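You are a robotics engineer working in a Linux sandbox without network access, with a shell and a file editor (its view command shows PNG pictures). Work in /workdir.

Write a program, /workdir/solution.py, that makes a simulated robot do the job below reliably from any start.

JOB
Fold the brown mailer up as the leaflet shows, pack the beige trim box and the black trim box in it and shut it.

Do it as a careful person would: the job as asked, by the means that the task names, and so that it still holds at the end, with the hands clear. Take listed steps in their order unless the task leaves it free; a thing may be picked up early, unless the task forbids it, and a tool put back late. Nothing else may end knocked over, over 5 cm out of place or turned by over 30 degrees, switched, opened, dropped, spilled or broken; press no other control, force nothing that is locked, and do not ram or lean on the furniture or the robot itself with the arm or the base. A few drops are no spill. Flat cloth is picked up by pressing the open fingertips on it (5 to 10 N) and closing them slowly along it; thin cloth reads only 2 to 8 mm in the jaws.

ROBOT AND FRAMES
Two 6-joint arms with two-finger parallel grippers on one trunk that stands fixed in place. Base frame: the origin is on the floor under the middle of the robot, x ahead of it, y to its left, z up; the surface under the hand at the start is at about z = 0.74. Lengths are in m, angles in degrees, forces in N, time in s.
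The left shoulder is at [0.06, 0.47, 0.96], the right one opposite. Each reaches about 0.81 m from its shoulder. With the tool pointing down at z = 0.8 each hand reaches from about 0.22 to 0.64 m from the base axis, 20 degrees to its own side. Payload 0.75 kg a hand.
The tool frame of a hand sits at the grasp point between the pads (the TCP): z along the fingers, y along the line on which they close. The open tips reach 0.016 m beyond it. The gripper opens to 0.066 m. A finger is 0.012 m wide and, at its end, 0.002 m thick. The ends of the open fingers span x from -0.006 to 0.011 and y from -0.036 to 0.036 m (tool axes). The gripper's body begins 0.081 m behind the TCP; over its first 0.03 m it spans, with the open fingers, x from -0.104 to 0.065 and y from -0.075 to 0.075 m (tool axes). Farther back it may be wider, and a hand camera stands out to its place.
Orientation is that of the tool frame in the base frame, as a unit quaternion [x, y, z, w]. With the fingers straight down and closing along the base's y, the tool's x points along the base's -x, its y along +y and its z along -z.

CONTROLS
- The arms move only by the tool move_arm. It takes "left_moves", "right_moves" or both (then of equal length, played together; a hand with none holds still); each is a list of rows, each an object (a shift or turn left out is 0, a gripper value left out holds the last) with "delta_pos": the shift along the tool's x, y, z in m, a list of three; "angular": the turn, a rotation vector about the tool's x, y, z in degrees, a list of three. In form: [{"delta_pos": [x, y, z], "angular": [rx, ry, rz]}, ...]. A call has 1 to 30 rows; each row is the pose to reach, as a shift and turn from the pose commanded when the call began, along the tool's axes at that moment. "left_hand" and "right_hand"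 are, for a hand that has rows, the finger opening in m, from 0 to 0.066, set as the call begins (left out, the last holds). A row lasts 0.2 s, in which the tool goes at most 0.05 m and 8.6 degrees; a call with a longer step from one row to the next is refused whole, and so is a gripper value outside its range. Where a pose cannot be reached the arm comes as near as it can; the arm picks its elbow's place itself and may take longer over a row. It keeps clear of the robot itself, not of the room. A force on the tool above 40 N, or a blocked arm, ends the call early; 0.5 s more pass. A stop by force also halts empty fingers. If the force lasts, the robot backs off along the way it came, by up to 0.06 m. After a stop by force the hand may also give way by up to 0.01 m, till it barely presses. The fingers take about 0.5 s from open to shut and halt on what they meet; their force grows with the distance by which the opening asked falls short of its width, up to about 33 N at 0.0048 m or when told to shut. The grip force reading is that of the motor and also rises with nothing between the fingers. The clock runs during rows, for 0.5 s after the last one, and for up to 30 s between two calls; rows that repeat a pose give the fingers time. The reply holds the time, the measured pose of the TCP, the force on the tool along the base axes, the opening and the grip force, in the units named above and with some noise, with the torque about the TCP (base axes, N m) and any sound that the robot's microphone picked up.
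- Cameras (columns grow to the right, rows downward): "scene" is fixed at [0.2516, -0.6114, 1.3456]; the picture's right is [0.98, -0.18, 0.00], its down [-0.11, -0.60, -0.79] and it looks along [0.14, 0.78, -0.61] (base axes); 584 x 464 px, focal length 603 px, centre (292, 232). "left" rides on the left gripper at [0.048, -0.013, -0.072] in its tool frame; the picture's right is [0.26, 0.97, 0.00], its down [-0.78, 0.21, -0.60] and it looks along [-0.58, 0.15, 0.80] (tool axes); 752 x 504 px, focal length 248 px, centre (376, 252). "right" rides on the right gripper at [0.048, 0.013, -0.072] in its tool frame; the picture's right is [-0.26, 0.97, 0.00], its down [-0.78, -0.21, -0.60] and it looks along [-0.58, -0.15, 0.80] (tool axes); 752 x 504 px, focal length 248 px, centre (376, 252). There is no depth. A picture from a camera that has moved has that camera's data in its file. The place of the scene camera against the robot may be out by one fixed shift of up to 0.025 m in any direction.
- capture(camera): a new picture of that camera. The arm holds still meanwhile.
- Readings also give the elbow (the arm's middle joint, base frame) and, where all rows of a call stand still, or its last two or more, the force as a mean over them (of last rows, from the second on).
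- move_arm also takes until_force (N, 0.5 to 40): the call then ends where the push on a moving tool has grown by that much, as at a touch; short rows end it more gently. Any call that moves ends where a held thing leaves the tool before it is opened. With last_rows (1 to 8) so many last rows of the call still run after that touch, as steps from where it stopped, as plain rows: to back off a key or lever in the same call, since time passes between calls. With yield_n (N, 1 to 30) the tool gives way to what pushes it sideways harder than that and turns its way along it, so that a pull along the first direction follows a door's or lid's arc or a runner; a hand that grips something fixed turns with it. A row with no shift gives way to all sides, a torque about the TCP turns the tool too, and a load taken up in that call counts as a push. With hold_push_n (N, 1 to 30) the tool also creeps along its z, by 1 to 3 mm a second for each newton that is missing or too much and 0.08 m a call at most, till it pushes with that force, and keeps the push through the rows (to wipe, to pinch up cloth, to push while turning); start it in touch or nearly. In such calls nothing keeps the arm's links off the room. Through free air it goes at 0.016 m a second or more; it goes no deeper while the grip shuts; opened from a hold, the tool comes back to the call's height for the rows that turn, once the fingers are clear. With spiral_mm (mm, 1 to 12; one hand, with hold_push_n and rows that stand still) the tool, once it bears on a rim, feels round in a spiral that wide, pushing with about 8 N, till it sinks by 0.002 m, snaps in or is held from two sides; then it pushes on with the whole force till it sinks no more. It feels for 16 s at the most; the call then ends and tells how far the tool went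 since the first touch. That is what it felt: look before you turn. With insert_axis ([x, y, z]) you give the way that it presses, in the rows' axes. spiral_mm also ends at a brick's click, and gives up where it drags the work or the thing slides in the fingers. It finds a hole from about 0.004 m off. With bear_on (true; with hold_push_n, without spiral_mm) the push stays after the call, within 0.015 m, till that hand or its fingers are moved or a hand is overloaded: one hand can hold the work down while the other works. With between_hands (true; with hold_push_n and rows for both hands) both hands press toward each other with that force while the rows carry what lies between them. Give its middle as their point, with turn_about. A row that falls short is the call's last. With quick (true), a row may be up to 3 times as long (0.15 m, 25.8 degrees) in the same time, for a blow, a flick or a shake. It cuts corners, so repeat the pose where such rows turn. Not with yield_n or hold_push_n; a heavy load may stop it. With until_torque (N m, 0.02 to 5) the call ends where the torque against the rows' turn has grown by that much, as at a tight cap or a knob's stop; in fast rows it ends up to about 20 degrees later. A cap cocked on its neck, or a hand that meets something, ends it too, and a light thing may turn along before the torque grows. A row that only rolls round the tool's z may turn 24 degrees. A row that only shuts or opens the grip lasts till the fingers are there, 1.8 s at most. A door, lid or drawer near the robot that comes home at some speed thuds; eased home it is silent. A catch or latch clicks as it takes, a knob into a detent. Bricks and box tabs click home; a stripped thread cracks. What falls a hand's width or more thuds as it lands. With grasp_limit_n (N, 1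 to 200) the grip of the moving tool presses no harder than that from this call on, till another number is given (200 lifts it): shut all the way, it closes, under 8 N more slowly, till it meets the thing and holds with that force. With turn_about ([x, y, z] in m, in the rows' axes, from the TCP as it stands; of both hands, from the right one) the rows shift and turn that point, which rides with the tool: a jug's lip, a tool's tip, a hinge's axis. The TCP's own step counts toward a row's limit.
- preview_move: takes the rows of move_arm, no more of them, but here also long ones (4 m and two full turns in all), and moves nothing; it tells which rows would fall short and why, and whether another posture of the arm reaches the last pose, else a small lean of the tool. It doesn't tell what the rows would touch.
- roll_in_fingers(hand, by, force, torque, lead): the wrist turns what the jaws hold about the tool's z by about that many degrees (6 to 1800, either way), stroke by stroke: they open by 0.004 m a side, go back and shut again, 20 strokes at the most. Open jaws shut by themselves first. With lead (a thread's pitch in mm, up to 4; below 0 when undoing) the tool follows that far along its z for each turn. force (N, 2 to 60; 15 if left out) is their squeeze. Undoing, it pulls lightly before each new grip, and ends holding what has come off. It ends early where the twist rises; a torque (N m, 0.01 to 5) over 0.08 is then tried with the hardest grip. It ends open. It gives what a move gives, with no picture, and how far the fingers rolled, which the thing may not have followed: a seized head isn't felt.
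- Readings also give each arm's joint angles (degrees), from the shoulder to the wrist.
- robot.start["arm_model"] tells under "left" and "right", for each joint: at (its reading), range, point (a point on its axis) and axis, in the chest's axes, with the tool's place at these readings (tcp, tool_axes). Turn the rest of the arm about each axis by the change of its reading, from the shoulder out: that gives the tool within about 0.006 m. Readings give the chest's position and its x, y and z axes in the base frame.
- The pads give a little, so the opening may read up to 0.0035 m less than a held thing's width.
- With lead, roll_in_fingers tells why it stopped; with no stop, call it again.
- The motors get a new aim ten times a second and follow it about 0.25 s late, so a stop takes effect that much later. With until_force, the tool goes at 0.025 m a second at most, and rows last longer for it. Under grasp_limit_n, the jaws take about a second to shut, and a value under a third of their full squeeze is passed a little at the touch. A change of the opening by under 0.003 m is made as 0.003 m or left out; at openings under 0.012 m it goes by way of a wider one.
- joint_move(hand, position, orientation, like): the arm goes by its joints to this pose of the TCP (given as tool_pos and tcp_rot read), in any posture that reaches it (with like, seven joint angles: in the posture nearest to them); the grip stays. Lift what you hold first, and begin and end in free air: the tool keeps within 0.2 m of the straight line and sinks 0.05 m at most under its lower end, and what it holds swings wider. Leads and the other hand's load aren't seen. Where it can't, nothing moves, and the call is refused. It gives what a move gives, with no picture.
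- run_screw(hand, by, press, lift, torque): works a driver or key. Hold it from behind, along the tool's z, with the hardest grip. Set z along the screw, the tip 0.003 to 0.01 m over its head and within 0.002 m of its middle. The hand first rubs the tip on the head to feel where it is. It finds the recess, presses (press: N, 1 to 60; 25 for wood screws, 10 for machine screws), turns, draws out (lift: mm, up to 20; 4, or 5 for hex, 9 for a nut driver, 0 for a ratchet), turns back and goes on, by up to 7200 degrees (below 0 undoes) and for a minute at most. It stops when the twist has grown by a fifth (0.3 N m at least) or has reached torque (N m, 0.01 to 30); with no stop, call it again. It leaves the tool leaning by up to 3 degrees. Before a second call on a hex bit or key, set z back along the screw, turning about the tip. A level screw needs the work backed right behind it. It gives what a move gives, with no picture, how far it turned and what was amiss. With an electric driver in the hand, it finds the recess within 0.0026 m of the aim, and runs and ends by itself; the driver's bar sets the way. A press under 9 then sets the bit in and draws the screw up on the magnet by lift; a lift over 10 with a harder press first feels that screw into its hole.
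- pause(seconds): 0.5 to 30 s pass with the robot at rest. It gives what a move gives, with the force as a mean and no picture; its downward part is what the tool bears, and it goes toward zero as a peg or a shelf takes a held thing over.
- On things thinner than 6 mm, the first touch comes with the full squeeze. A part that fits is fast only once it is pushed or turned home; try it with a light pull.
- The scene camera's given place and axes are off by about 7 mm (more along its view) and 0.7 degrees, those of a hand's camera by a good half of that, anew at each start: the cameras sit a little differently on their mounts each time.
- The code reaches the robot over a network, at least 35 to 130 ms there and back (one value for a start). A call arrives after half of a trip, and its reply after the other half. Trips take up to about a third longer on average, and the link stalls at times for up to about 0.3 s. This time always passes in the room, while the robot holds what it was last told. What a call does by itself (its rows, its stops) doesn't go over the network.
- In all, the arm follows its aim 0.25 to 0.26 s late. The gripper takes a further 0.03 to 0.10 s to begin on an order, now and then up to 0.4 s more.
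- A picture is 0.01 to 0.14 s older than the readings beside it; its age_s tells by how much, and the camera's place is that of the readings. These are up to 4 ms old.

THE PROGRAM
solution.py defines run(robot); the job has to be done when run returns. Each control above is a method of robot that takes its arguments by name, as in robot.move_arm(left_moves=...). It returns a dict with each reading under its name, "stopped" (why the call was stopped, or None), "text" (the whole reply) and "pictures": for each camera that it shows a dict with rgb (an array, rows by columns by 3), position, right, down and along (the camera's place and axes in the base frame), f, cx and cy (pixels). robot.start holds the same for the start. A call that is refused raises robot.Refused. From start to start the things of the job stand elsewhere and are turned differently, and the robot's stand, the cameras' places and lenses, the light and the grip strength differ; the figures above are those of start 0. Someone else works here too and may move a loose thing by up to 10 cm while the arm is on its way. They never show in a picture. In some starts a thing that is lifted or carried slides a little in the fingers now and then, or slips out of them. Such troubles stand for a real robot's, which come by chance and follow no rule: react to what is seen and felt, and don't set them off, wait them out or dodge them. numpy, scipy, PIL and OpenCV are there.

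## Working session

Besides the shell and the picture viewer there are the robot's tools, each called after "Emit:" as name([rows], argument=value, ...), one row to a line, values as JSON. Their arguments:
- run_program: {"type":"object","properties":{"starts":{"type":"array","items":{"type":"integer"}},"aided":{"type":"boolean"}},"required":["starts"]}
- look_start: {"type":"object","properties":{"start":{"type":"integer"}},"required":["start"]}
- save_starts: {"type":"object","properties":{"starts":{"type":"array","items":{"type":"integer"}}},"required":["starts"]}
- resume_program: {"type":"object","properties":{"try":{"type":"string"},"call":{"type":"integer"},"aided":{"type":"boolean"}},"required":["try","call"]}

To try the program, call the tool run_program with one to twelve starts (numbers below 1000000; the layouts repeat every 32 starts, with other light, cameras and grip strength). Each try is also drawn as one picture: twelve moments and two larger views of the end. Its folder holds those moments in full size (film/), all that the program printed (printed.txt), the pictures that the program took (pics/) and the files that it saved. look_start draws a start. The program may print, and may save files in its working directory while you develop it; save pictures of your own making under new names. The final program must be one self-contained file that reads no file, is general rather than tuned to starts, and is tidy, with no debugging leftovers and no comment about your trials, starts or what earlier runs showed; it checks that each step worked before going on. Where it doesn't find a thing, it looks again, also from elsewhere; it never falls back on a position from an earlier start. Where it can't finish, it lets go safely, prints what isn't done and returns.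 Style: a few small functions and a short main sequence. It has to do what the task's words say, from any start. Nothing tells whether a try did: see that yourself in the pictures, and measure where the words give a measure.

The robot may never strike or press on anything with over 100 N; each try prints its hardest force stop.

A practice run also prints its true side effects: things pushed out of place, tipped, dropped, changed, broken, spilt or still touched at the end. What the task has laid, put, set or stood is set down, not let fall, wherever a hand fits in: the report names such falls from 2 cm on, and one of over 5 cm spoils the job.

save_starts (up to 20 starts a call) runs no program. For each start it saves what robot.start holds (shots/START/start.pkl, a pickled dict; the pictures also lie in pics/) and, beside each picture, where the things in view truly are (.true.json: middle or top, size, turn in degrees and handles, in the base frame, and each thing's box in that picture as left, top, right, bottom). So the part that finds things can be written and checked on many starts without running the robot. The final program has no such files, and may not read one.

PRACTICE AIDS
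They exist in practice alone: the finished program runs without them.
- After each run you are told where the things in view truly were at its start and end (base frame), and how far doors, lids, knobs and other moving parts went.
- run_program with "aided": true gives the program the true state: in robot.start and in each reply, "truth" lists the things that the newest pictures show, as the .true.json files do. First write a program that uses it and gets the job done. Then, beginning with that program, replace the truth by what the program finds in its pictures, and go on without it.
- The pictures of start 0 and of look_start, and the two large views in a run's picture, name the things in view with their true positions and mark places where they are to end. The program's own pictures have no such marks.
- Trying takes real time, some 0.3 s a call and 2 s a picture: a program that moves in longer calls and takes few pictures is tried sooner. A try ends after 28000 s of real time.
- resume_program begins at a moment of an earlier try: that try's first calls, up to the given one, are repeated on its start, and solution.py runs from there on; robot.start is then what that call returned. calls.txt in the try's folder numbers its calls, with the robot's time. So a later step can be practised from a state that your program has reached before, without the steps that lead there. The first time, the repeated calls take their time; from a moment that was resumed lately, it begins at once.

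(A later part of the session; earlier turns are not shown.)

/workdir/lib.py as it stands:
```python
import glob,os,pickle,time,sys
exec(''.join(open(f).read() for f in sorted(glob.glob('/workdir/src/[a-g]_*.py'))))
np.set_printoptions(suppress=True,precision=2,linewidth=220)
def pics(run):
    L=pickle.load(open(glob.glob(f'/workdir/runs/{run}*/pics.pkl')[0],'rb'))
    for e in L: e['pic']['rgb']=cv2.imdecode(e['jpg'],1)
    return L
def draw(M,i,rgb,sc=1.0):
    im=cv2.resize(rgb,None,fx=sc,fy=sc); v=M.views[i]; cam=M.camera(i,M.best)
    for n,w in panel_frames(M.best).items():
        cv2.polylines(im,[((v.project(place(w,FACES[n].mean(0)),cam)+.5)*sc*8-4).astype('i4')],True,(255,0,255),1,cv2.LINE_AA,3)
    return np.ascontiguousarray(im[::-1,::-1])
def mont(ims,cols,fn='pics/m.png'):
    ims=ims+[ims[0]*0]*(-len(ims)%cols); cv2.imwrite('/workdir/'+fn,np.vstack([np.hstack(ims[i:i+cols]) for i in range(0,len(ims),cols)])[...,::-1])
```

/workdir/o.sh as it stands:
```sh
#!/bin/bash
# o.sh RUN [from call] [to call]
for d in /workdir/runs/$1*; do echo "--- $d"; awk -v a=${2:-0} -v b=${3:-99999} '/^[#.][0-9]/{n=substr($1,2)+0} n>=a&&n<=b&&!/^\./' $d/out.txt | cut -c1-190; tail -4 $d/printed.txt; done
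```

View /workdir/pics/m.png

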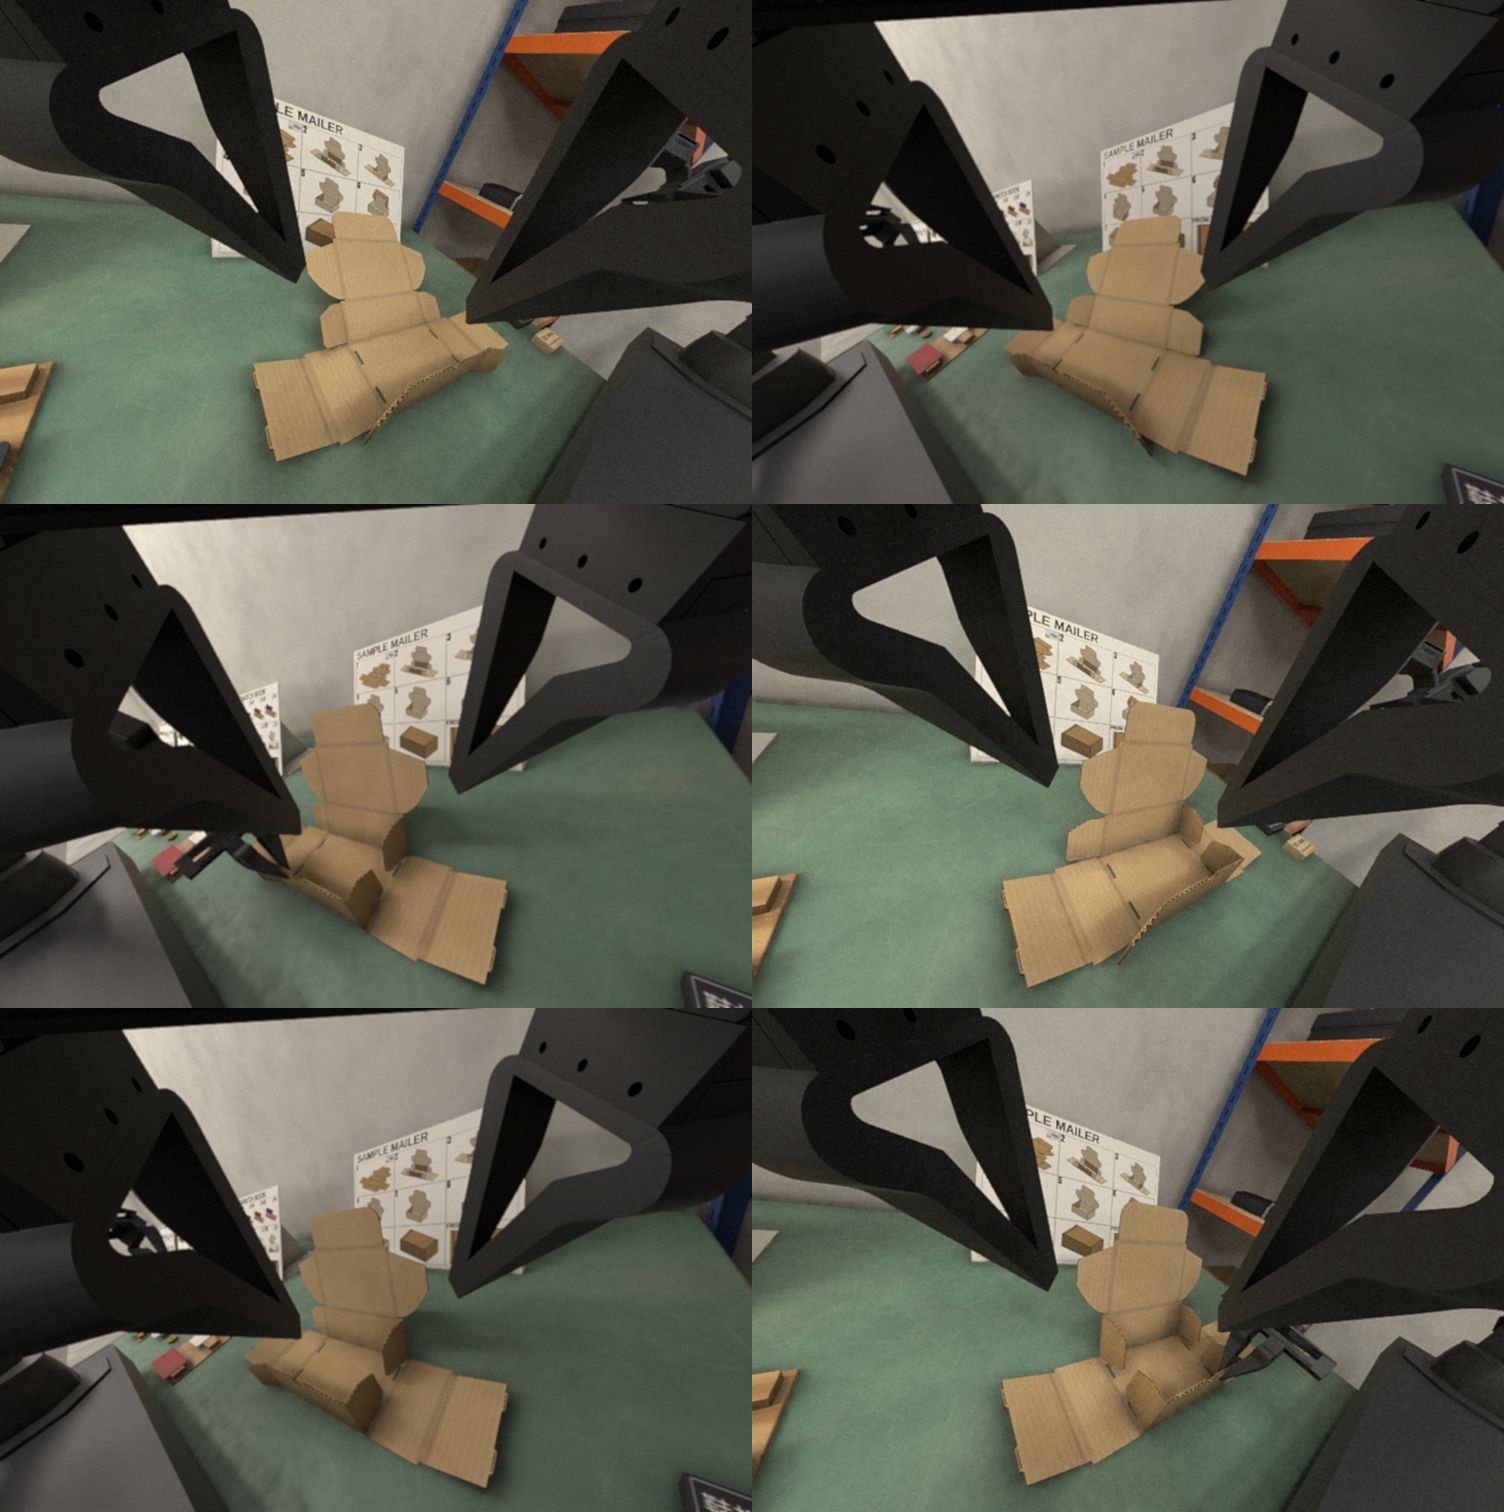

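Emit:
run_program(starts=[0,1,25,8], aided=true)

```text
start 0: the program ran to its end; ended at 573 s after 263 calls; force stops 0; side effects: none; picture: runs/112_start0/film.png
truly, at the start (base frame, m): brown mailer middle [0.292, 0.108, 0.741], turned -54.0 degrees; trim box middle [0.363, -0.187, 0.75], turned 141.0 degrees; brown mailer inside top [0.296, 0.111, 0.743], turned -54.0 degrees; trim box middle [0.513, -0.157, 0.75], turned -22.0 degrees; brown mailer lid middle [0.429, 0.209, 0.741], turned to -0.0 degrees (shut 90.0, open 0.0); brown mailer back wall middle [0.361, 0.159, 0.741], turned to -0.0 degrees (shut 90.0, open 0.0); brown mailer left lid wing middle [0.37, 0.289, 0.741], turned to 0.0 degrees (shut 90.0, open 0.0); brown mailer tuck flap middle [0.493, 0.256, 0.741], turned to -0.0 degrees (shut 90.0, open 0.0); brown mailer right lid wing middle [0.488, 0.128, 0.741], turned to 0.0 degrees (shut 90.0, open 0.0); brown mailer left back ear middle [0.296, 0.246, 0.741], turned to 0.0 degrees (shut 90.0, open 0.0); brown mailer right back ear middle [0.425, 0.07, 0.741], turned to 0.0 degrees (shut 90.0, open 0.0); brown mailer left outer wall middle [0.221, 0.205, 0.741], turned to -0.0 degrees (shut 90.0, open 0.0); brown mailer right outer wall middle [0.363, 0.012, 0.741], turned to -0.0 degrees (shut 90.0, open 0.0); brown mailer left wall top middle [0.201, 0.233, 0.741], turned to 0.0 degrees (shut 90.0, open 0.0); brown mailer right front ear middle [0.289, -0.029, 0.741], turned to -0.0 degrees (shut 90.0, open 0.0); brown mailer right inner wall middle [0.404, -0.044, 0.741], turned to 0.0 degrees (shut 90.0, open 0.0)
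truly, at the end (base frame, m): brown mailer middle [0.363, 0.054, 0.742], turned -89.0 degrees; trim box middle [0.288, -0.281, 0.75], turned -89.0 degrees; brown mailer inside top [0.367, 0.054, 0.743], turned -89.0 degrees; trim box middle [0.363, -0.272, 0.75], turned -89.0 degrees; brown mailer front wall middle [0.282, 0.052, 0.757], turned to 29.1 degrees (shut 90.0, open 0.0); brown mailer left front ear middle [0.285, 0.159, 0.764], turned to 22.1 degrees (shut 90.0, open 0.0); brown mailer left outer wall middle [0.361, 0.174, 0.742], turned to 0.1 degrees (shut 90.0, open 0.0); brown mailer left wall top middle [0.36, 0.209, 0.742], turned to 0.5 degrees (shut 90.0, open 0.0); brown mailer right front ear middle [0.286, -0.057, 0.756], turned to 0.5 degrees (shut 90.0, open 0.0); brown mailer back wall middle [0.419, 0.055, 0.773], turned to 86.6 degrees (shut 90.0, open 0.0); brown mailer left back ear middle [0.418, 0.164, 0.771], turned to -4.1 degrees (shut 90.0, open 0.0); brown mailer lid middle [0.423, 0.055, 0.857], turned to 1.4 degrees (shut 90.0, open 0.0); brown mailer left lid wing middle [0.42, 0.155, 0.857], turned to 0.0 degrees (shut 90.0, open 0.0); brown mailer left inner wall middle [0.359, 0.241, 0.751], turned to 17.6 degrees (shut 90.0, open 0.0); brown mailer right outer wall middle [0.366, -0.066, 0.742], turned to -0.0 degrees (shut 90.0, open 0.0); brown mailer tuck flap middle [0.425, 0.055, 0.937], turned to 0.4 degrees (shut 90.0, open 0.0)
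truly, parts that move: brown mailer lid turns from 90 (shut) to 0 (open) degrees: -0 at the start, -4.5 to 9.6 on the way, 1.4 at the end; brown mailer back wall turns from 90 (shut) to 0 (open) degrees: -0 at the start, -0 to 147.4 on the way, 86.6 at the end; brown mailer left lid wing turns from 90 (shut) to 0 (open) degrees: 0 at the start, 0 to 0.1 on the way, 0 at the end; brown mailer tuck flap turns from 90 (shut) to 0 (open) degrees: -0 at the start, -0.8 to 0.4 on the way, 0.4 at the end; brown mailer right lid wing turns from 90 (shut) to 0 (open) degrees: 0 at the start, 0 to 0 on the way, 0 at the end; brown mailer left back ear turns from 90 (shut) to 0 (open) degrees: 0 at the start, -26.9 to 46.5 on the way, -4.1 at the end; brown mailer right back ear turns from 90 (shut) to 0 (open) degrees: 0 at the start, -26.2 to 0 on the way, -11.2 at the end; brown mailer left outer wall turns from 90 (shut) to 0 (open) degrees: -0 at the start, -0.1 to 0.1 on the way, 0.1 at the end

start 1: the program ran to its end; ended at 192 s after 101 calls; force stops 0; side effects: none; picture: runs/112_start1/film.png
truly, at the start (base frame, m): brown mailer middle [0.408, 0.197, 0.741], turned -64.0 degrees; trim box middle [0.273, -0.027, 0.75], turned 86.0 degrees; brown mailer inside top [0.412, 0.199, 0.743], turned -64.0 degrees; trim box middle [0.45, -0.159, 0.75], turned 84.0 degrees; brown mailer left back ear middle [0.436, 0.331, 0.741], turned to 0.0 degrees (shut 90.0, open 0.0); brown mailer left lid wing middle [0.517, 0.361, 0.741], turned to 0.0 degrees (shut 90.0, open 0.0); brown mailer right front ear middle [0.379, 0.062, 0.741], turned to -0.0 degrees (shut 90.0, open 0.0); brown mailer left wall top middle [0.341, 0.336, 0.741],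 turned to 0.0 degrees (shut 90.0, open 0.0); brown mailer left outer wall middle [0.356, 0.305, 0.741], turned to -0.0 degrees (shut 90.0, open 0.0); brown mailer left inner wall middle [0.326, 0.367, 0.741], turned to 0.0 degrees (shut 90.0, open 0.0); brown mailer right inner wall middle [0.49, 0.026, 0.741], turned to 0.0 degrees (shut 90.0, open 0.0); brown mailer right wall top middle [0.475, 0.057, 0.741], turned to 0.0 degrees (shut 90.0, open 0.0); brown mailer back wall middle [0.485, 0.234, 0.741], turned to -0.0 degrees (shut 90.0, open 0.0); brown mailer right outer wall middle [0.46, 0.089, 0.741], turned to -0.0 degrees (shut 90.0, open 0.0); brown mailer lid middle [0.561, 0.27, 0.741], turned to -0.0 degrees (shut 90.0, open 0.0); brown mailer front wall middle [0.331, 0.16, 0.741], turned to 0.0 degrees (shut 90.0, open 0.0)
truly, at the end (base frame, m): brown mailer middle [0.408, 0.197, 0.741], turned -64.0 degrees; trim box middle [0.279, -0.087, 0.75], turned 86.0 degrees; brown mailer inside top [0.412, 0.199, 0.743], turned -64.0 degrees; trim box middle [0.45, -0.159, 0.75], turned 84.0 degrees; brown mailer left inner wall middle [0.326, 0.367, 0.741], turned to 0.0 degrees (shut 90.0, open 0.0); brown mailer left wall top middle [0.341, 0.336, 0.741], turned to 0.0 degrees (shut 90.0, open 0.0); brown mailer right front ear middle [0.379, 0.062, 0.741], turned to -0.0 degrees (shut 90.0, open 0.0); brown mailer left outer wall middle [0.356, 0.305, 0.741], turned to -0.0 degrees (shut 90.0, open 0.0); brown mailer left front ear middle [0.285, 0.258, 0.741], turned to -0.0 degrees (shut 90.0, open 0.0); brown mailer left back ear middle [0.436, 0.331, 0.741], turned to 0.0 degrees (shut 90.0, open 0.0); brown mailer right inner wall middle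 [0.49, 0.026, 0.741], turned to 0.0 degrees (shut 90.0, open 0.0); brown mailer right wall top middle [0.475, 0.057, 0.741], turned to 0.0 degrees (shut 90.0, open 0.0); brown mailer right outer wall middle [0.46, 0.089, 0.741], turned to -0.0 degrees (shut 90.0, open 0.0); brown mailer front wall middle [0.331, 0.16, 0.741], turned to 0.0 degrees (shut 90.0, open 0.0); brown mailer left lid wing middle [0.517, 0.361, 0.741], turned to 0.0 degrees (shut 90.0, open 0.0); brown mailer back wall middle [0.485, 0.234, 0.741], turned to -0.0 degrees (shut 90.0, open 0.0)
truly, parts that move: brown mailer left back ear turns from 90 (shut) to 0 (open) degrees: 0 at the start, 0 to 0 on the way, 0 at the end; brown mailer left lid wing turns from 90 (shut) to 0 (open) degrees: 0 at the start, 0 to 0 on the way, 0 at the end; brown mailer right front ear turns from 90 (shut) to 0 (open) degrees: -0 at the start, -0 to -0 on the way, -0 at the end; brown mailer left wall top turns from 90 (shut) to 0 (open) degrees: 0 at the start, 0 to 0 on the way, 0 at the end; brown mailer left outer wall turns from 90 (shut) to 0 (open) degrees: -0 at the start, -0 to -0 on the way, -0 at the end; brown mailer left inner wall turns from 90 (shut) to 0 (open) degrees: 0 at the start, 0 to 0 on the way, 0 at the end; brown mailer right inner wall turns from 90 (shut) to 0 (open) degrees: 0 at the start, 0 to 0 on the way, 0 at the end; brown mailer right wall top turns from 90 (shut) to 0 (open) degrees: 0 at the start, 0 to 0 on the way, 0 at the end

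start 25: the program ran to its end; ended at 595 s after 290 calls; force stops 0; side effects: none; picture: runs/112_start25/film.png
truly, at the start (base frame, m): brown mailer middle [0.309, 0.178, 0.741], turned -60.0 degrees; trim box middle [0.505, -0.064, 0.75], turned -11.0 degrees; brown mailer inside top [0.312, 0.18, 0.743], turned -60.0 degrees; trim box middle [0.612, -0.094, 0.75], turned 131.0 degrees; brown mailer left lid wing middle [0.406, 0.349, 0.741], turned to 0.0 degrees (shut 90.0, open 0.0); brown mailer lid middle [0.456, 0.262, 0.741], turned to -0.0 degrees (shut 90.0, open 0.0); brown mailer left back ear middle [0.328, 0.314, 0.741], turned to 0.0 degrees (shut 90.0, open 0.0); brown mailer back wall middle [0.383, 0.22, 0.741], turned to -0.0 degrees (shut 90.0, open 0.0); brown mailer tuck flap middle [0.525, 0.302, 0.741], turned to -0.0 degrees (shut 90.0, open 0.0); brown mailer right lid wing middle [0.506, 0.175, 0.741], turned to 0.0 degrees (shut 90.0, open 0.0); brown mailer left outer wall middle [0.249, 0.282, 0.741], turned to -0.0 degrees (shut 90.0, open 0.0); brown mailer left wall top middle [0.232, 0.312, 0.741], turned to 0.0 degrees (shut 90.0, open 0.0); brown mailer right back ear middle [0.436, 0.125, 0.741], turned to 0.0 degrees (shut 90.0, open 0.0); brown mailer left inner wall middle [0.215, 0.342, 0.741], turned to 0.0 degrees (shut 90.0, open 0.0); medium strap bundle middle [0.64, -0.54, 0.978], turned -2.0 degrees; brown mailer right outer wall middle [0.368, 0.074, 0.741], turned to -0.0 degrees (shut 90.0, open 0.0)
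truly, at the end (base frame, m): brown mailer middle [0.366, 0.089, 0.742], turned -88.0 degrees; trim box middle [0.283, -0.222, 0.75], turned -90.0 degrees; brown mailer inside top [0.37, 0.089, 0.743], turned -88.0 degrees; trim box middle [0.352, -0.224, 0.75], turned 90.0 degrees; brown mailer front wall middle [0.284, 0.086, 0.756], turned to 27.6 degrees (shut 90.0, open 0.0); brown mailer left front ear middle [0.285, 0.193, 0.763], turned to 21.4 degrees (shut 90.0, open 0.0); brown mailer left outer wall middle [0.362, 0.209, 0.742], turned to 0.0 degrees (shut 90.0, open 0.0); brown mailer right front ear middle [0.289, -0.023, 0.756], turned to 0.3 degrees (shut 90.0, open 0.0); brown mailer back wall middle [0.422, 0.091, 0.773], turned to 86.6 degrees (shut 90.0, open 0.0); brown mailer left wall top middle [0.36, 0.243, 0.742], turned to 0.0 degrees (shut 90.0, open 0.0); brown mailer left back ear middle [0.42, 0.199, 0.771], turned to -5.1 degrees (shut 90.0, open 0.0); brown mailer lid middle [0.426, 0.091, 0.857], turned to 1.5 degrees (shut 90.0, open 0.0); brown mailer left lid wing middle [0.422, 0.191, 0.857], turned to 0.2 degrees (shut 90.0, open 0.0); brown mailer left inner wall middle [0.359, 0.276, 0.75], turned to 16.5 degrees (shut 90.0, open 0.0); brown mailer right outer wall middle [0.37, -0.031, 0.742], turned to -0.0 degrees (shut 90.0, open 0.0); brown mailer right back ear middle [0.43, -0.017, 0.771], turned to -11.1 degrees (shut 90.0, open 0.0)
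truly, parts that move: brown mailer left lid wing turns from 90 (shut) to 0 (open) degrees: 0 at the start, 0 to 0.2 on the way, 0.2 at the end; brown mailer lid turns from 90 (shut) to 0 (open) degrees: -0 at the start, -0.2 to 9.3 on the way, 1.5 at the end; brown mailer left back ear turns from 90 (shut) to 0 (open) degrees: 0 at the start, -26.8 to 42 on the way, -5.1 at the end; brown mailer back wall turns from 90 (shut) to 0 (open) degrees: -0 at the start, -0 to 147.4 on the way, 86.6 at the end; brown mailer tuck flap turns from 90 (shut) to 0 (open) degrees: -0 at the start, -0 to 0.9 on the way, 0.9 at the end; brown mailer right lid wing turns from 90 (shut) to 0 (open) degrees: 0 at the start, 0 to 0 on the way, 0 at the end; brown mailer left outer wall turns from 90 (shut) to 0 (open) degrees: -0 at the start, -0.1 to 0.2 on the way, 0 at the end; brown mailer left wall top turns from 90 (shut) to 0 (open) degrees: 0 at the start, -0.1 to 0.1 on the way, 0 at the end

start 8: the program ran to its end; ended at 415 s after 241 calls; force stops 1, the hardest at 45 N; side effects: ml box left inner is still touched; picture: runs/112_start8/film.png
truly, at the start (base frame, m): brown mailer middle [0.422, 0.2, 0.741], turned -85.0 degrees; trim box middle [0.629, -0.15, 0.75], turned -124.0 degrees; brown mailer inside top [0.426, 0.2, 0.743], turned -85.0 degrees; trim box middle [0.507, -0.065, 0.75], turned 72.0 degrees; brown mailer left outer wall middle [0.412, 0.32, 0.741], turned to -0.0 degrees (shut 90.0, open 0.0); brown mailer left wall top middle [0.41, 0.354, 0.741], turned to 0.0 degrees (shut 90.0, open 0.0); brown mailer left back ear middle [0.497, 0.315, 0.741], turned to 0.0 degrees (shut 90.0, open 0.0); brown mailer left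 inner wall middle [0.407, 0.388, 0.741], turned to 0.0 degrees (shut 90.0, open 0.0); brown mailer left front ear middle [0.329, 0.302, 0.741], turned to -0.0 degrees (shut 90.0, open 0.0); brown mailer back wall middle [0.507, 0.207, 0.741], turned to -0.0 degrees (shut 90.0, open 0.0); brown mailer front wall middle [0.337, 0.193, 0.741], turned to 0.0 degrees (shut 90.0, open 0.0); brown mailer left lid wing middle [0.583, 0.314, 0.741], turned to 0.0 degrees (shut 90.0, open 0.0); brown mailer lid middle [0.591, 0.214, 0.741], turned to -0.0 degrees (shut 90.0, open 0.0); brown mailer right back ear middle [0.515, 0.098, 0.741], turned to 0.0 degrees (shut 90.0, open 0.0); brown mailer right outer wall middle [0.432, 0.08, 0.741], turned to -0.0 degrees (shut 90.0, open 0.0); medium strap bundle middle [0.69, -0.54, 0.978], turned -2.0 degrees
truly, at the end (base frame, m): brown mailer middle [0.355, 0.101, 0.742], turned -90.0 degrees; trim box middle [0.353, -0.228, 0.75], turned -91.0 degrees; brown mailer inside top [0.359, 0.101, 0.743], turned -90.0 degrees; trim box middle [0.288, -0.227, 0.75], turned 90.0 degrees; brown mailer left inner wall middle [0.357, 0.29, 0.741], turned to -0.0 degrees (shut 90.0, open 0.0); brown mailer left wall top middle [0.356, 0.256, 0.741], turned to -0.0 degrees (shut 90.0, open 0.0); brown mailer left outer wall middle [0.356, 0.221, 0.742], turned to -0.0 degrees (shut 90.0, open 0.0); brown mailer left back ear middle [0.44, 0.209, 0.742], turned to 0.0 degrees (shut 90.0, open 0.0); brown mailer left front ear middle [0.272, 0.211, 0.742], turned to 0.0 degrees (shut 90.0, open 0.0); brown mailer left lid wing middle [0.525, 0.2, 0.742], turned to 0.0 degrees (shut 90.0, open 0.0); brown mailer back wall middle [0.441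, 0.101, 0.742], turned to 0.0 degrees (shut 90.0, open 0.0); brown mailer front wall middle [0.27, 0.102, 0.742], turned to 0.0 degrees (shut 90.0, open 0.0); brown mailer right inner wall middle [0.354, -0.087, 0.749], turned to 14.1 degrees (shut 90.0, open 0.0); brown mailer lid middle [0.525, 0.1, 0.742], turned to -0.0 degrees (shut 90.0, open 0.0); brown mailer right wall top middle [0.354, -0.054, 0.742], turned to -0.0 degrees (shut 90.0, open 0.0); brown mailer right front ear middle [0.27, -0.007, 0.742], turned to 0.0 degrees (shut 90.0, open 0.0)
truly, parts that move: brown mailer left outer wall turns from 90 (shut) to 0 (open) degrees: -0 at the start, -0 to -0 on the way, -0 at the end; brown mailer left wall top turns from 90 (shut) to 0 (open) degrees: 0 at the start, 0 to 0.4 on the way, -0 at the end; brown mailer left back ear turns from 90 (shut) to 0 (open) degrees: 0 at the start, 0 to 0 on the way, 0 at the end; brown mailer left inner wall turns from 90 (shut) to 0 (open) degrees: 0 at the start, 0 to 0 on the way, -0 at the end; brown mailer left front ear turns from 90 (shut) to 0 (open) degrees: -0 at the start, -0 to -0 on the way, 0 at the end; brown mailer back wall turns from 90 (shut) to 0 (open) degrees: -0 at the start, -0 to -0 on the way, 0 at the end; brown mailer front wall turns from 90 (shut) to 0 (open) degrees: 0 at the start, 0 to 0 on the way, 0 at the end; brown mailer left lid wing turns from 90 (shut) to 0 (open) degrees: 0 at the start, 0 to 0 on the way, 0 at the end
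```

```bash
cd /workdir; for d in runs/112*; do echo "--- $d"; grep "^==\|MISSED\|^calibration\|stopped\|H(" $d/out.txt | cut -c1-175 | awk '{ if ($1=="==") { printf "%s %s %s %s| ", $2,$3,$4,$5 } else print "\n" $0 }'; echo; tail -2 $d/out.txt | cut -c1-250; tail -3 $d/printed.txt; done
```

```text
--- runs/112_start0

calibration [12, 12] p90 2.1 gauge (2.7 -0.2 -0.2) (1.1 0.3 -0.2 -2.7 -1.4 -0.8 -2.3 -3.5 11.9) (-1.6 0.1 -0.1 2.5 2.2 -1.0 0.0 -2.6 -5.1)
87 calibrated x=292 y=108| 140 <lambda> x=292 y=108| 157 drag(array([350., 60., -90.]),)| 201 <lambda> x=360 y=56| 220 lift_back x=361 y=56| 241 fold_front x=363 y=52| 258 fold_back x=363 y=54| 
MISSED Missed('the card is not in the jaws')
263 end x=363 y=54| 
MISSED Missed('the card is not in the jaws')
== 263 end x=363 y=54 yaw=-89 back=87 bearL=-4 bearR=-11 innerR=14 innerL=18 fearL=22 front=29
--- runs/112_start1

calibration [12, 12] p90 2.1 gauge (0.7 0.3 -0.2) (0.9 0.0 -0.1 -3.0 -0.1 -0.9 0.5 0.1 0.6) (0.6 0.2 -0.6 -1.6 0.7 1.1 -7.1 -3.6 7.1)
84 calibrated x=408 y=197| 
#99 carry_box<set_aside r (269 -269 41) e(-12 4 1) F(1 -2 0) g15.3 stopped in row 6 (right hand): the held thing left the tool; the commanded pose is now the measured one 

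MISSED Missed('stopped in row 6 (right hand): the held thing left the tool; the commanded pose is now the measured one')
101 end x=408 y=197| 
MISSED Missed('stopped in row 6 (right hand): the held thing left the tool; the commanded pose is now the measured one')
== 101 end x=408 y=197 yaw=-64
--- runs/112_start25

calibration [12, 12] p90 2.3 gauge (4.1 -0.8 -0.5) (0.9 0.3 -0.4 -2.8 -1.2 2.3 -2.3 0.2 2.9) (0.0 -0.1 -0.1 -0.7 0.0 2.4 3.8 2.1 -8.0)
87 calibrated x=309 y=178| 163 <lambda> x=309 y=178| 181 drag(array([350., 100., -90.]),)| 226 <lambda> x=361 y=91| 244 lift_back x=361 y=90| 266 fold_front x=365 y=87| 
#273 travel<fold_back l (-168 233 79) e(-3 0 -1) H(-1 1 30) 
285 fold_back x=366 y=89| 
MISSED Missed('the card is not in the jaws')
290 end x=366 y=89| 
MISSED Missed('the card is not in the jaws')
== 290 end x=366 y=89 yaw=-88 bearL=-5 back=87 bearR=-11 innerL=16 front=28 innerR=14 fearL=21
--- runs/112_start8

calibration [12, 12] p90 1.8 gauge (-4.1 0.4 -0.2) (0.9 0.0 -0.4 -2.9 1.9 -0.7 0.5 -5.7 -0.4) (-0.4 -0.1 0.1 1.5 0.8 5.9 -0.2 0.2 4.7)
85 calibrated x=422 y=200| 186 <lambda> x=422 y=200| 205 drag(array([350., 100., -90.]),)| 222 drag(array([350., 100., -90.]),)| 
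#239 jaws<prick_up l (-174 2 7) e(-1 2 5) F(0 -2 4) g61.9 stopped in row 1 (left hand): the force on the tool passed its limit at 45 N (the readings are from after the stop); 

MISSED Missed('stopped in row 1 (left hand): the force on the tool passed its limit at 45 N (the readings are from after the stop); the commanded pose is now the measured one'
241 end x=355 y=101| 
MISSED Missed('stopped in row 1 (left hand): the force on the tool passed its limit at 45 N (the readings are from after the stop); the commanded pose is now the measured one')
== 241 end x=355 y=101 yaw=-90 innerR=14
```

```bash
cd /workdir; ./o.sh 112_start0 221 241 | cut -c1-150; grep -A9 "^.9[0-9] .*carry_box" runs/112_start1/out.txt | head -0; awk '/^[#.][0-9]/{n=substr($1,2)+0} n>=88' runs/112_start1/out.txt | cut -c1-150; awk '/^[#.][0-9]/{n=substr($1,2)+0} n>=186' runs/112_start8/out.txt | grep -v "^\.[0-9]* \(travel\|jaws\|lift\)" | cut -c1-150
```

```text
--- /workdir/runs/112_start0
#227 slip_under<fold_front l (-109 -94 5) e(1 1 0) F(-2 -4 3)  | rail/innerL:2
#228 slip_under<fold_front l (-78 -99 3) e(-4 -3 -4) F(-11 -5 -7) x=357 y=54 yaw=-87 fearL=31 front=6
#229 fold_front<do l (-80 -68 34) e(-8 -6 -11) F(-3 -4 -13) x=361 yaw=-89 fearL=40 front=74
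#230 fold_front<do l (-21 -119 42) e(-1 -1 0) F(-6 -4 2) y=52 fearL=22 front=35
#231 fold_front<do l (-21 -20 27) e(-1 0 -3) F(-3 -6 3) x=363 front=29
#233 fold_front<do l (-20 -79 38) e(0 0 0) F(4 5 -3) 
#234 fold_front<do l (-58 -90 90) e(2 -2 0) F(5 4 -5) 
#241 look share 0.93 n 656 (364 52 -90) err (-1.3 -0.2 -0.3) 
== 241 fold_front x=363 y=52 yaw=-89 back=35 bearL=22 innerR=14 innerL=18 fearL=22 front=29
.89 travel<survey r (276 -226 261) e(0 1 1) 
.90 jaws<views r (277 -226 261) e(0 0 0) F(-4 6 1) 
#91 boxes (273 -27 750 86 0) (450 -159 750 84 0)
#91 plan 25 (274 -27 176) 13 0
.92 travel<carry_box r (143 -219 74) e(0 0 -1) 
.93 jaws<views r (143 -219 75) e(0 0 0) F(9 -8 1) 
#94 boxes (273 -27 750 86 0) (450 -159 750 84 0)
.95 reach<carry_box r (143 -219 33) e(1 0 0) F(0 1 3) 
#96 carry_box<set_aside r (146 -220 3) e(3 -1 -2) F(3 -2 2) 
.97 jaws<carry_box r (144 -220 3) e(2 -1 -2) F(2 0 4) g41.2 
#98 carry_box<set_aside r (143 -219 40) e(1 0 0) F(0 0 -5) g41.2 
#99 carry_box<set_aside r (269 -269 41) e(-12 4 1) F(1 -2 0) g15.3 stopped in row 6 (right hand): the held thing left the tool; the commanded pose is 
MISSED Missed('stopped in row 6 (right hand): the held thing left the tool; the commanded pose is now the measured one')
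== 101 end x=408 y=197 yaw=-64
#186 look share 0.98 n 689 (418 201 -85) err (0.2 0.8 0.0) 
== 186 <lambda> x=422 y=200 yaw=-85
.188 reach<press l (-151 25 13) e(-1 0 0) F(-1 3 3) 
.189 press<drag l (-150 25 5) e(0 0 3) F(-2 0 10) 
.190 press<drag l (-150 26 5) e(0 1 3) F(-2 0 15) 
.192 reach<press r (151 24 10) e(1 -1 -2) F(12 -13 2) 
.193 reach<press r (150 25 15) e(0 0 2) F(-14 13 -6) 
.194 reach<press r (150 24 12) e(0 -1 -1) F(11 -12 2) 
.195 press<drag r (149 29 4) e(-1 4 3) F(4 -4 4) 
.196 press<drag r (149 29 3) e(-1 4 0) F(-11 10 7) 
#197 drag<do l (-40 -46 5) e(2 -1 3) F(-1 5 4) x=367 y=107 yaw=-90
#197 drag<do r (256 -70 3) e(0 3 0) F(-7 6 0) 
#205 look share 0.98 n 720 (362 106 -89) err (0.3 0.0 0.7) 
== 205 drag(array([350., 100., -90.]),) x=366 y=106 yaw=-90
.207 reach<press l (-149 24 12) e(1 -1 -1) F(0 1 3) 
#208 press<drag l (-148 26 5) e(2 1 4) F(-4 -10 10) y=104
.209 press<drag l (-148 27 5) e(2 2 3) F(2 2 11) 
.211 reach<press r (149 26 13) e(-1 1 0) F(-2 2 2) 
.212 press<drag r (151 25 3) e(1 0 1) F(4 -4 5) 
.213 press<drag r (151 25 3) e(1 0 0) F(-2 3 7) 
#214 drag<do l (-143 14 5) e(-1 1 3) F(0 8 2) x=355 y=99
#214 drag<do r (158 8 3) e(1 -2 0) F(-7 7 1) 
#222 look share 0.99 n 719 (350 99 -90) err (0.4 0.7 -0.1) 
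== 222 drag(array([350., 100., -90.]),) x=354 y=98 yaw=-90
.224 reach<prick_up r (174 1 11) e(2 1 1) F(0 0 3) 
.225 reach<prick_up r (172 -1 9) e(0 -1 -1) F(8 -5 2) 
#226 prick_up r (171 1 2) e(-2 1 2) F(-3 3 7) 
#227 prick_up r (171 1 2) e(-2 1 0) F(-7 5 24) g64.7 
#228 jaws<prick_up r (171 0 2) e(-1 0 0) F(-3 3 27) g62.8 y=97
#229 prick_up r (157 0 3) e(-2 0 1) F(11 -6 28) g59.5 innerR=36
#231 prick_up r (155 2 7) e(-3 2 2) F(-10 7 -4) y=101 innerR=14
#232 prick_up r (157 1 47) e(-1 1 0) F(-9 7 -4) 
.235 reach<prick_up l (-174 -3 9) e(-1 -3 -1) F(0 0 2) 
.236 reach<prick_up l (-171 1 11) e(1 1 1) F(-3 -6 3) 
#237 prick_up l (-172 1 7) e(1 1 7) F(-3 -5 23) 
#238 prick_up l (-171 1 7) e(1 1 5) F(1 2 37) 
#239 jaws<prick_up l (-174 2 7) e(-1 2 5) F(0 -2 4) g61.9 stopped in row 1 (left hand): the force on the tool passed its limit at 45 N (the readings a
MISSED Missed('stopped in row 1 (left hand): the force on the tool passed its limit at 45 N (the readings are from after the stop); the commanded pose
== 241 end x=355 y=101 yaw=-90 innerR=14
```

```bash
cd /workdir; cat > t11.py <<'E'
from lib import *
sel=[]
for r,ks in (('112_start8',(0,1,2)),('112_start1',(0,2)),('109',(-1,))):
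    L=[e for e in pics(r) if 'survey' in e['who'] or 'spot' in e['who']]
    print(r,[(e['n'],e['who'][6:10]) for e in L])
    sel+=[L[k] for k in ks]
mont([np.ascontiguousarray(e['pic']['rgb'][::-1,::-1]) for e in sel],2)
E
python3 t11.py
```

```text
112_start8 [(89, 'surv'), (92, 'surv'), (103, 'surv'), (106, 'surv'), (109, 'spot'), (124, 'surv'), (127, 'surv'), (140, 'surv'), (143, 'surv'), (156, 'surv'), (159, 'surv'), (162, 'spot'), (178, 'surv'), (181, 'surv')]
112_start1 [(88, 'surv'), (91, 'surv'), (94, 'spot')]
109 [(433, 'surv'), (436, 'surv'), (440, 'spot'), (445, 'surv'), (448, 'surv'), (451, 'spot'), (468, 'surv'), (471, 'surv'), (475, 'spot'), (495, 'surv'), (498, 'surv')]
```

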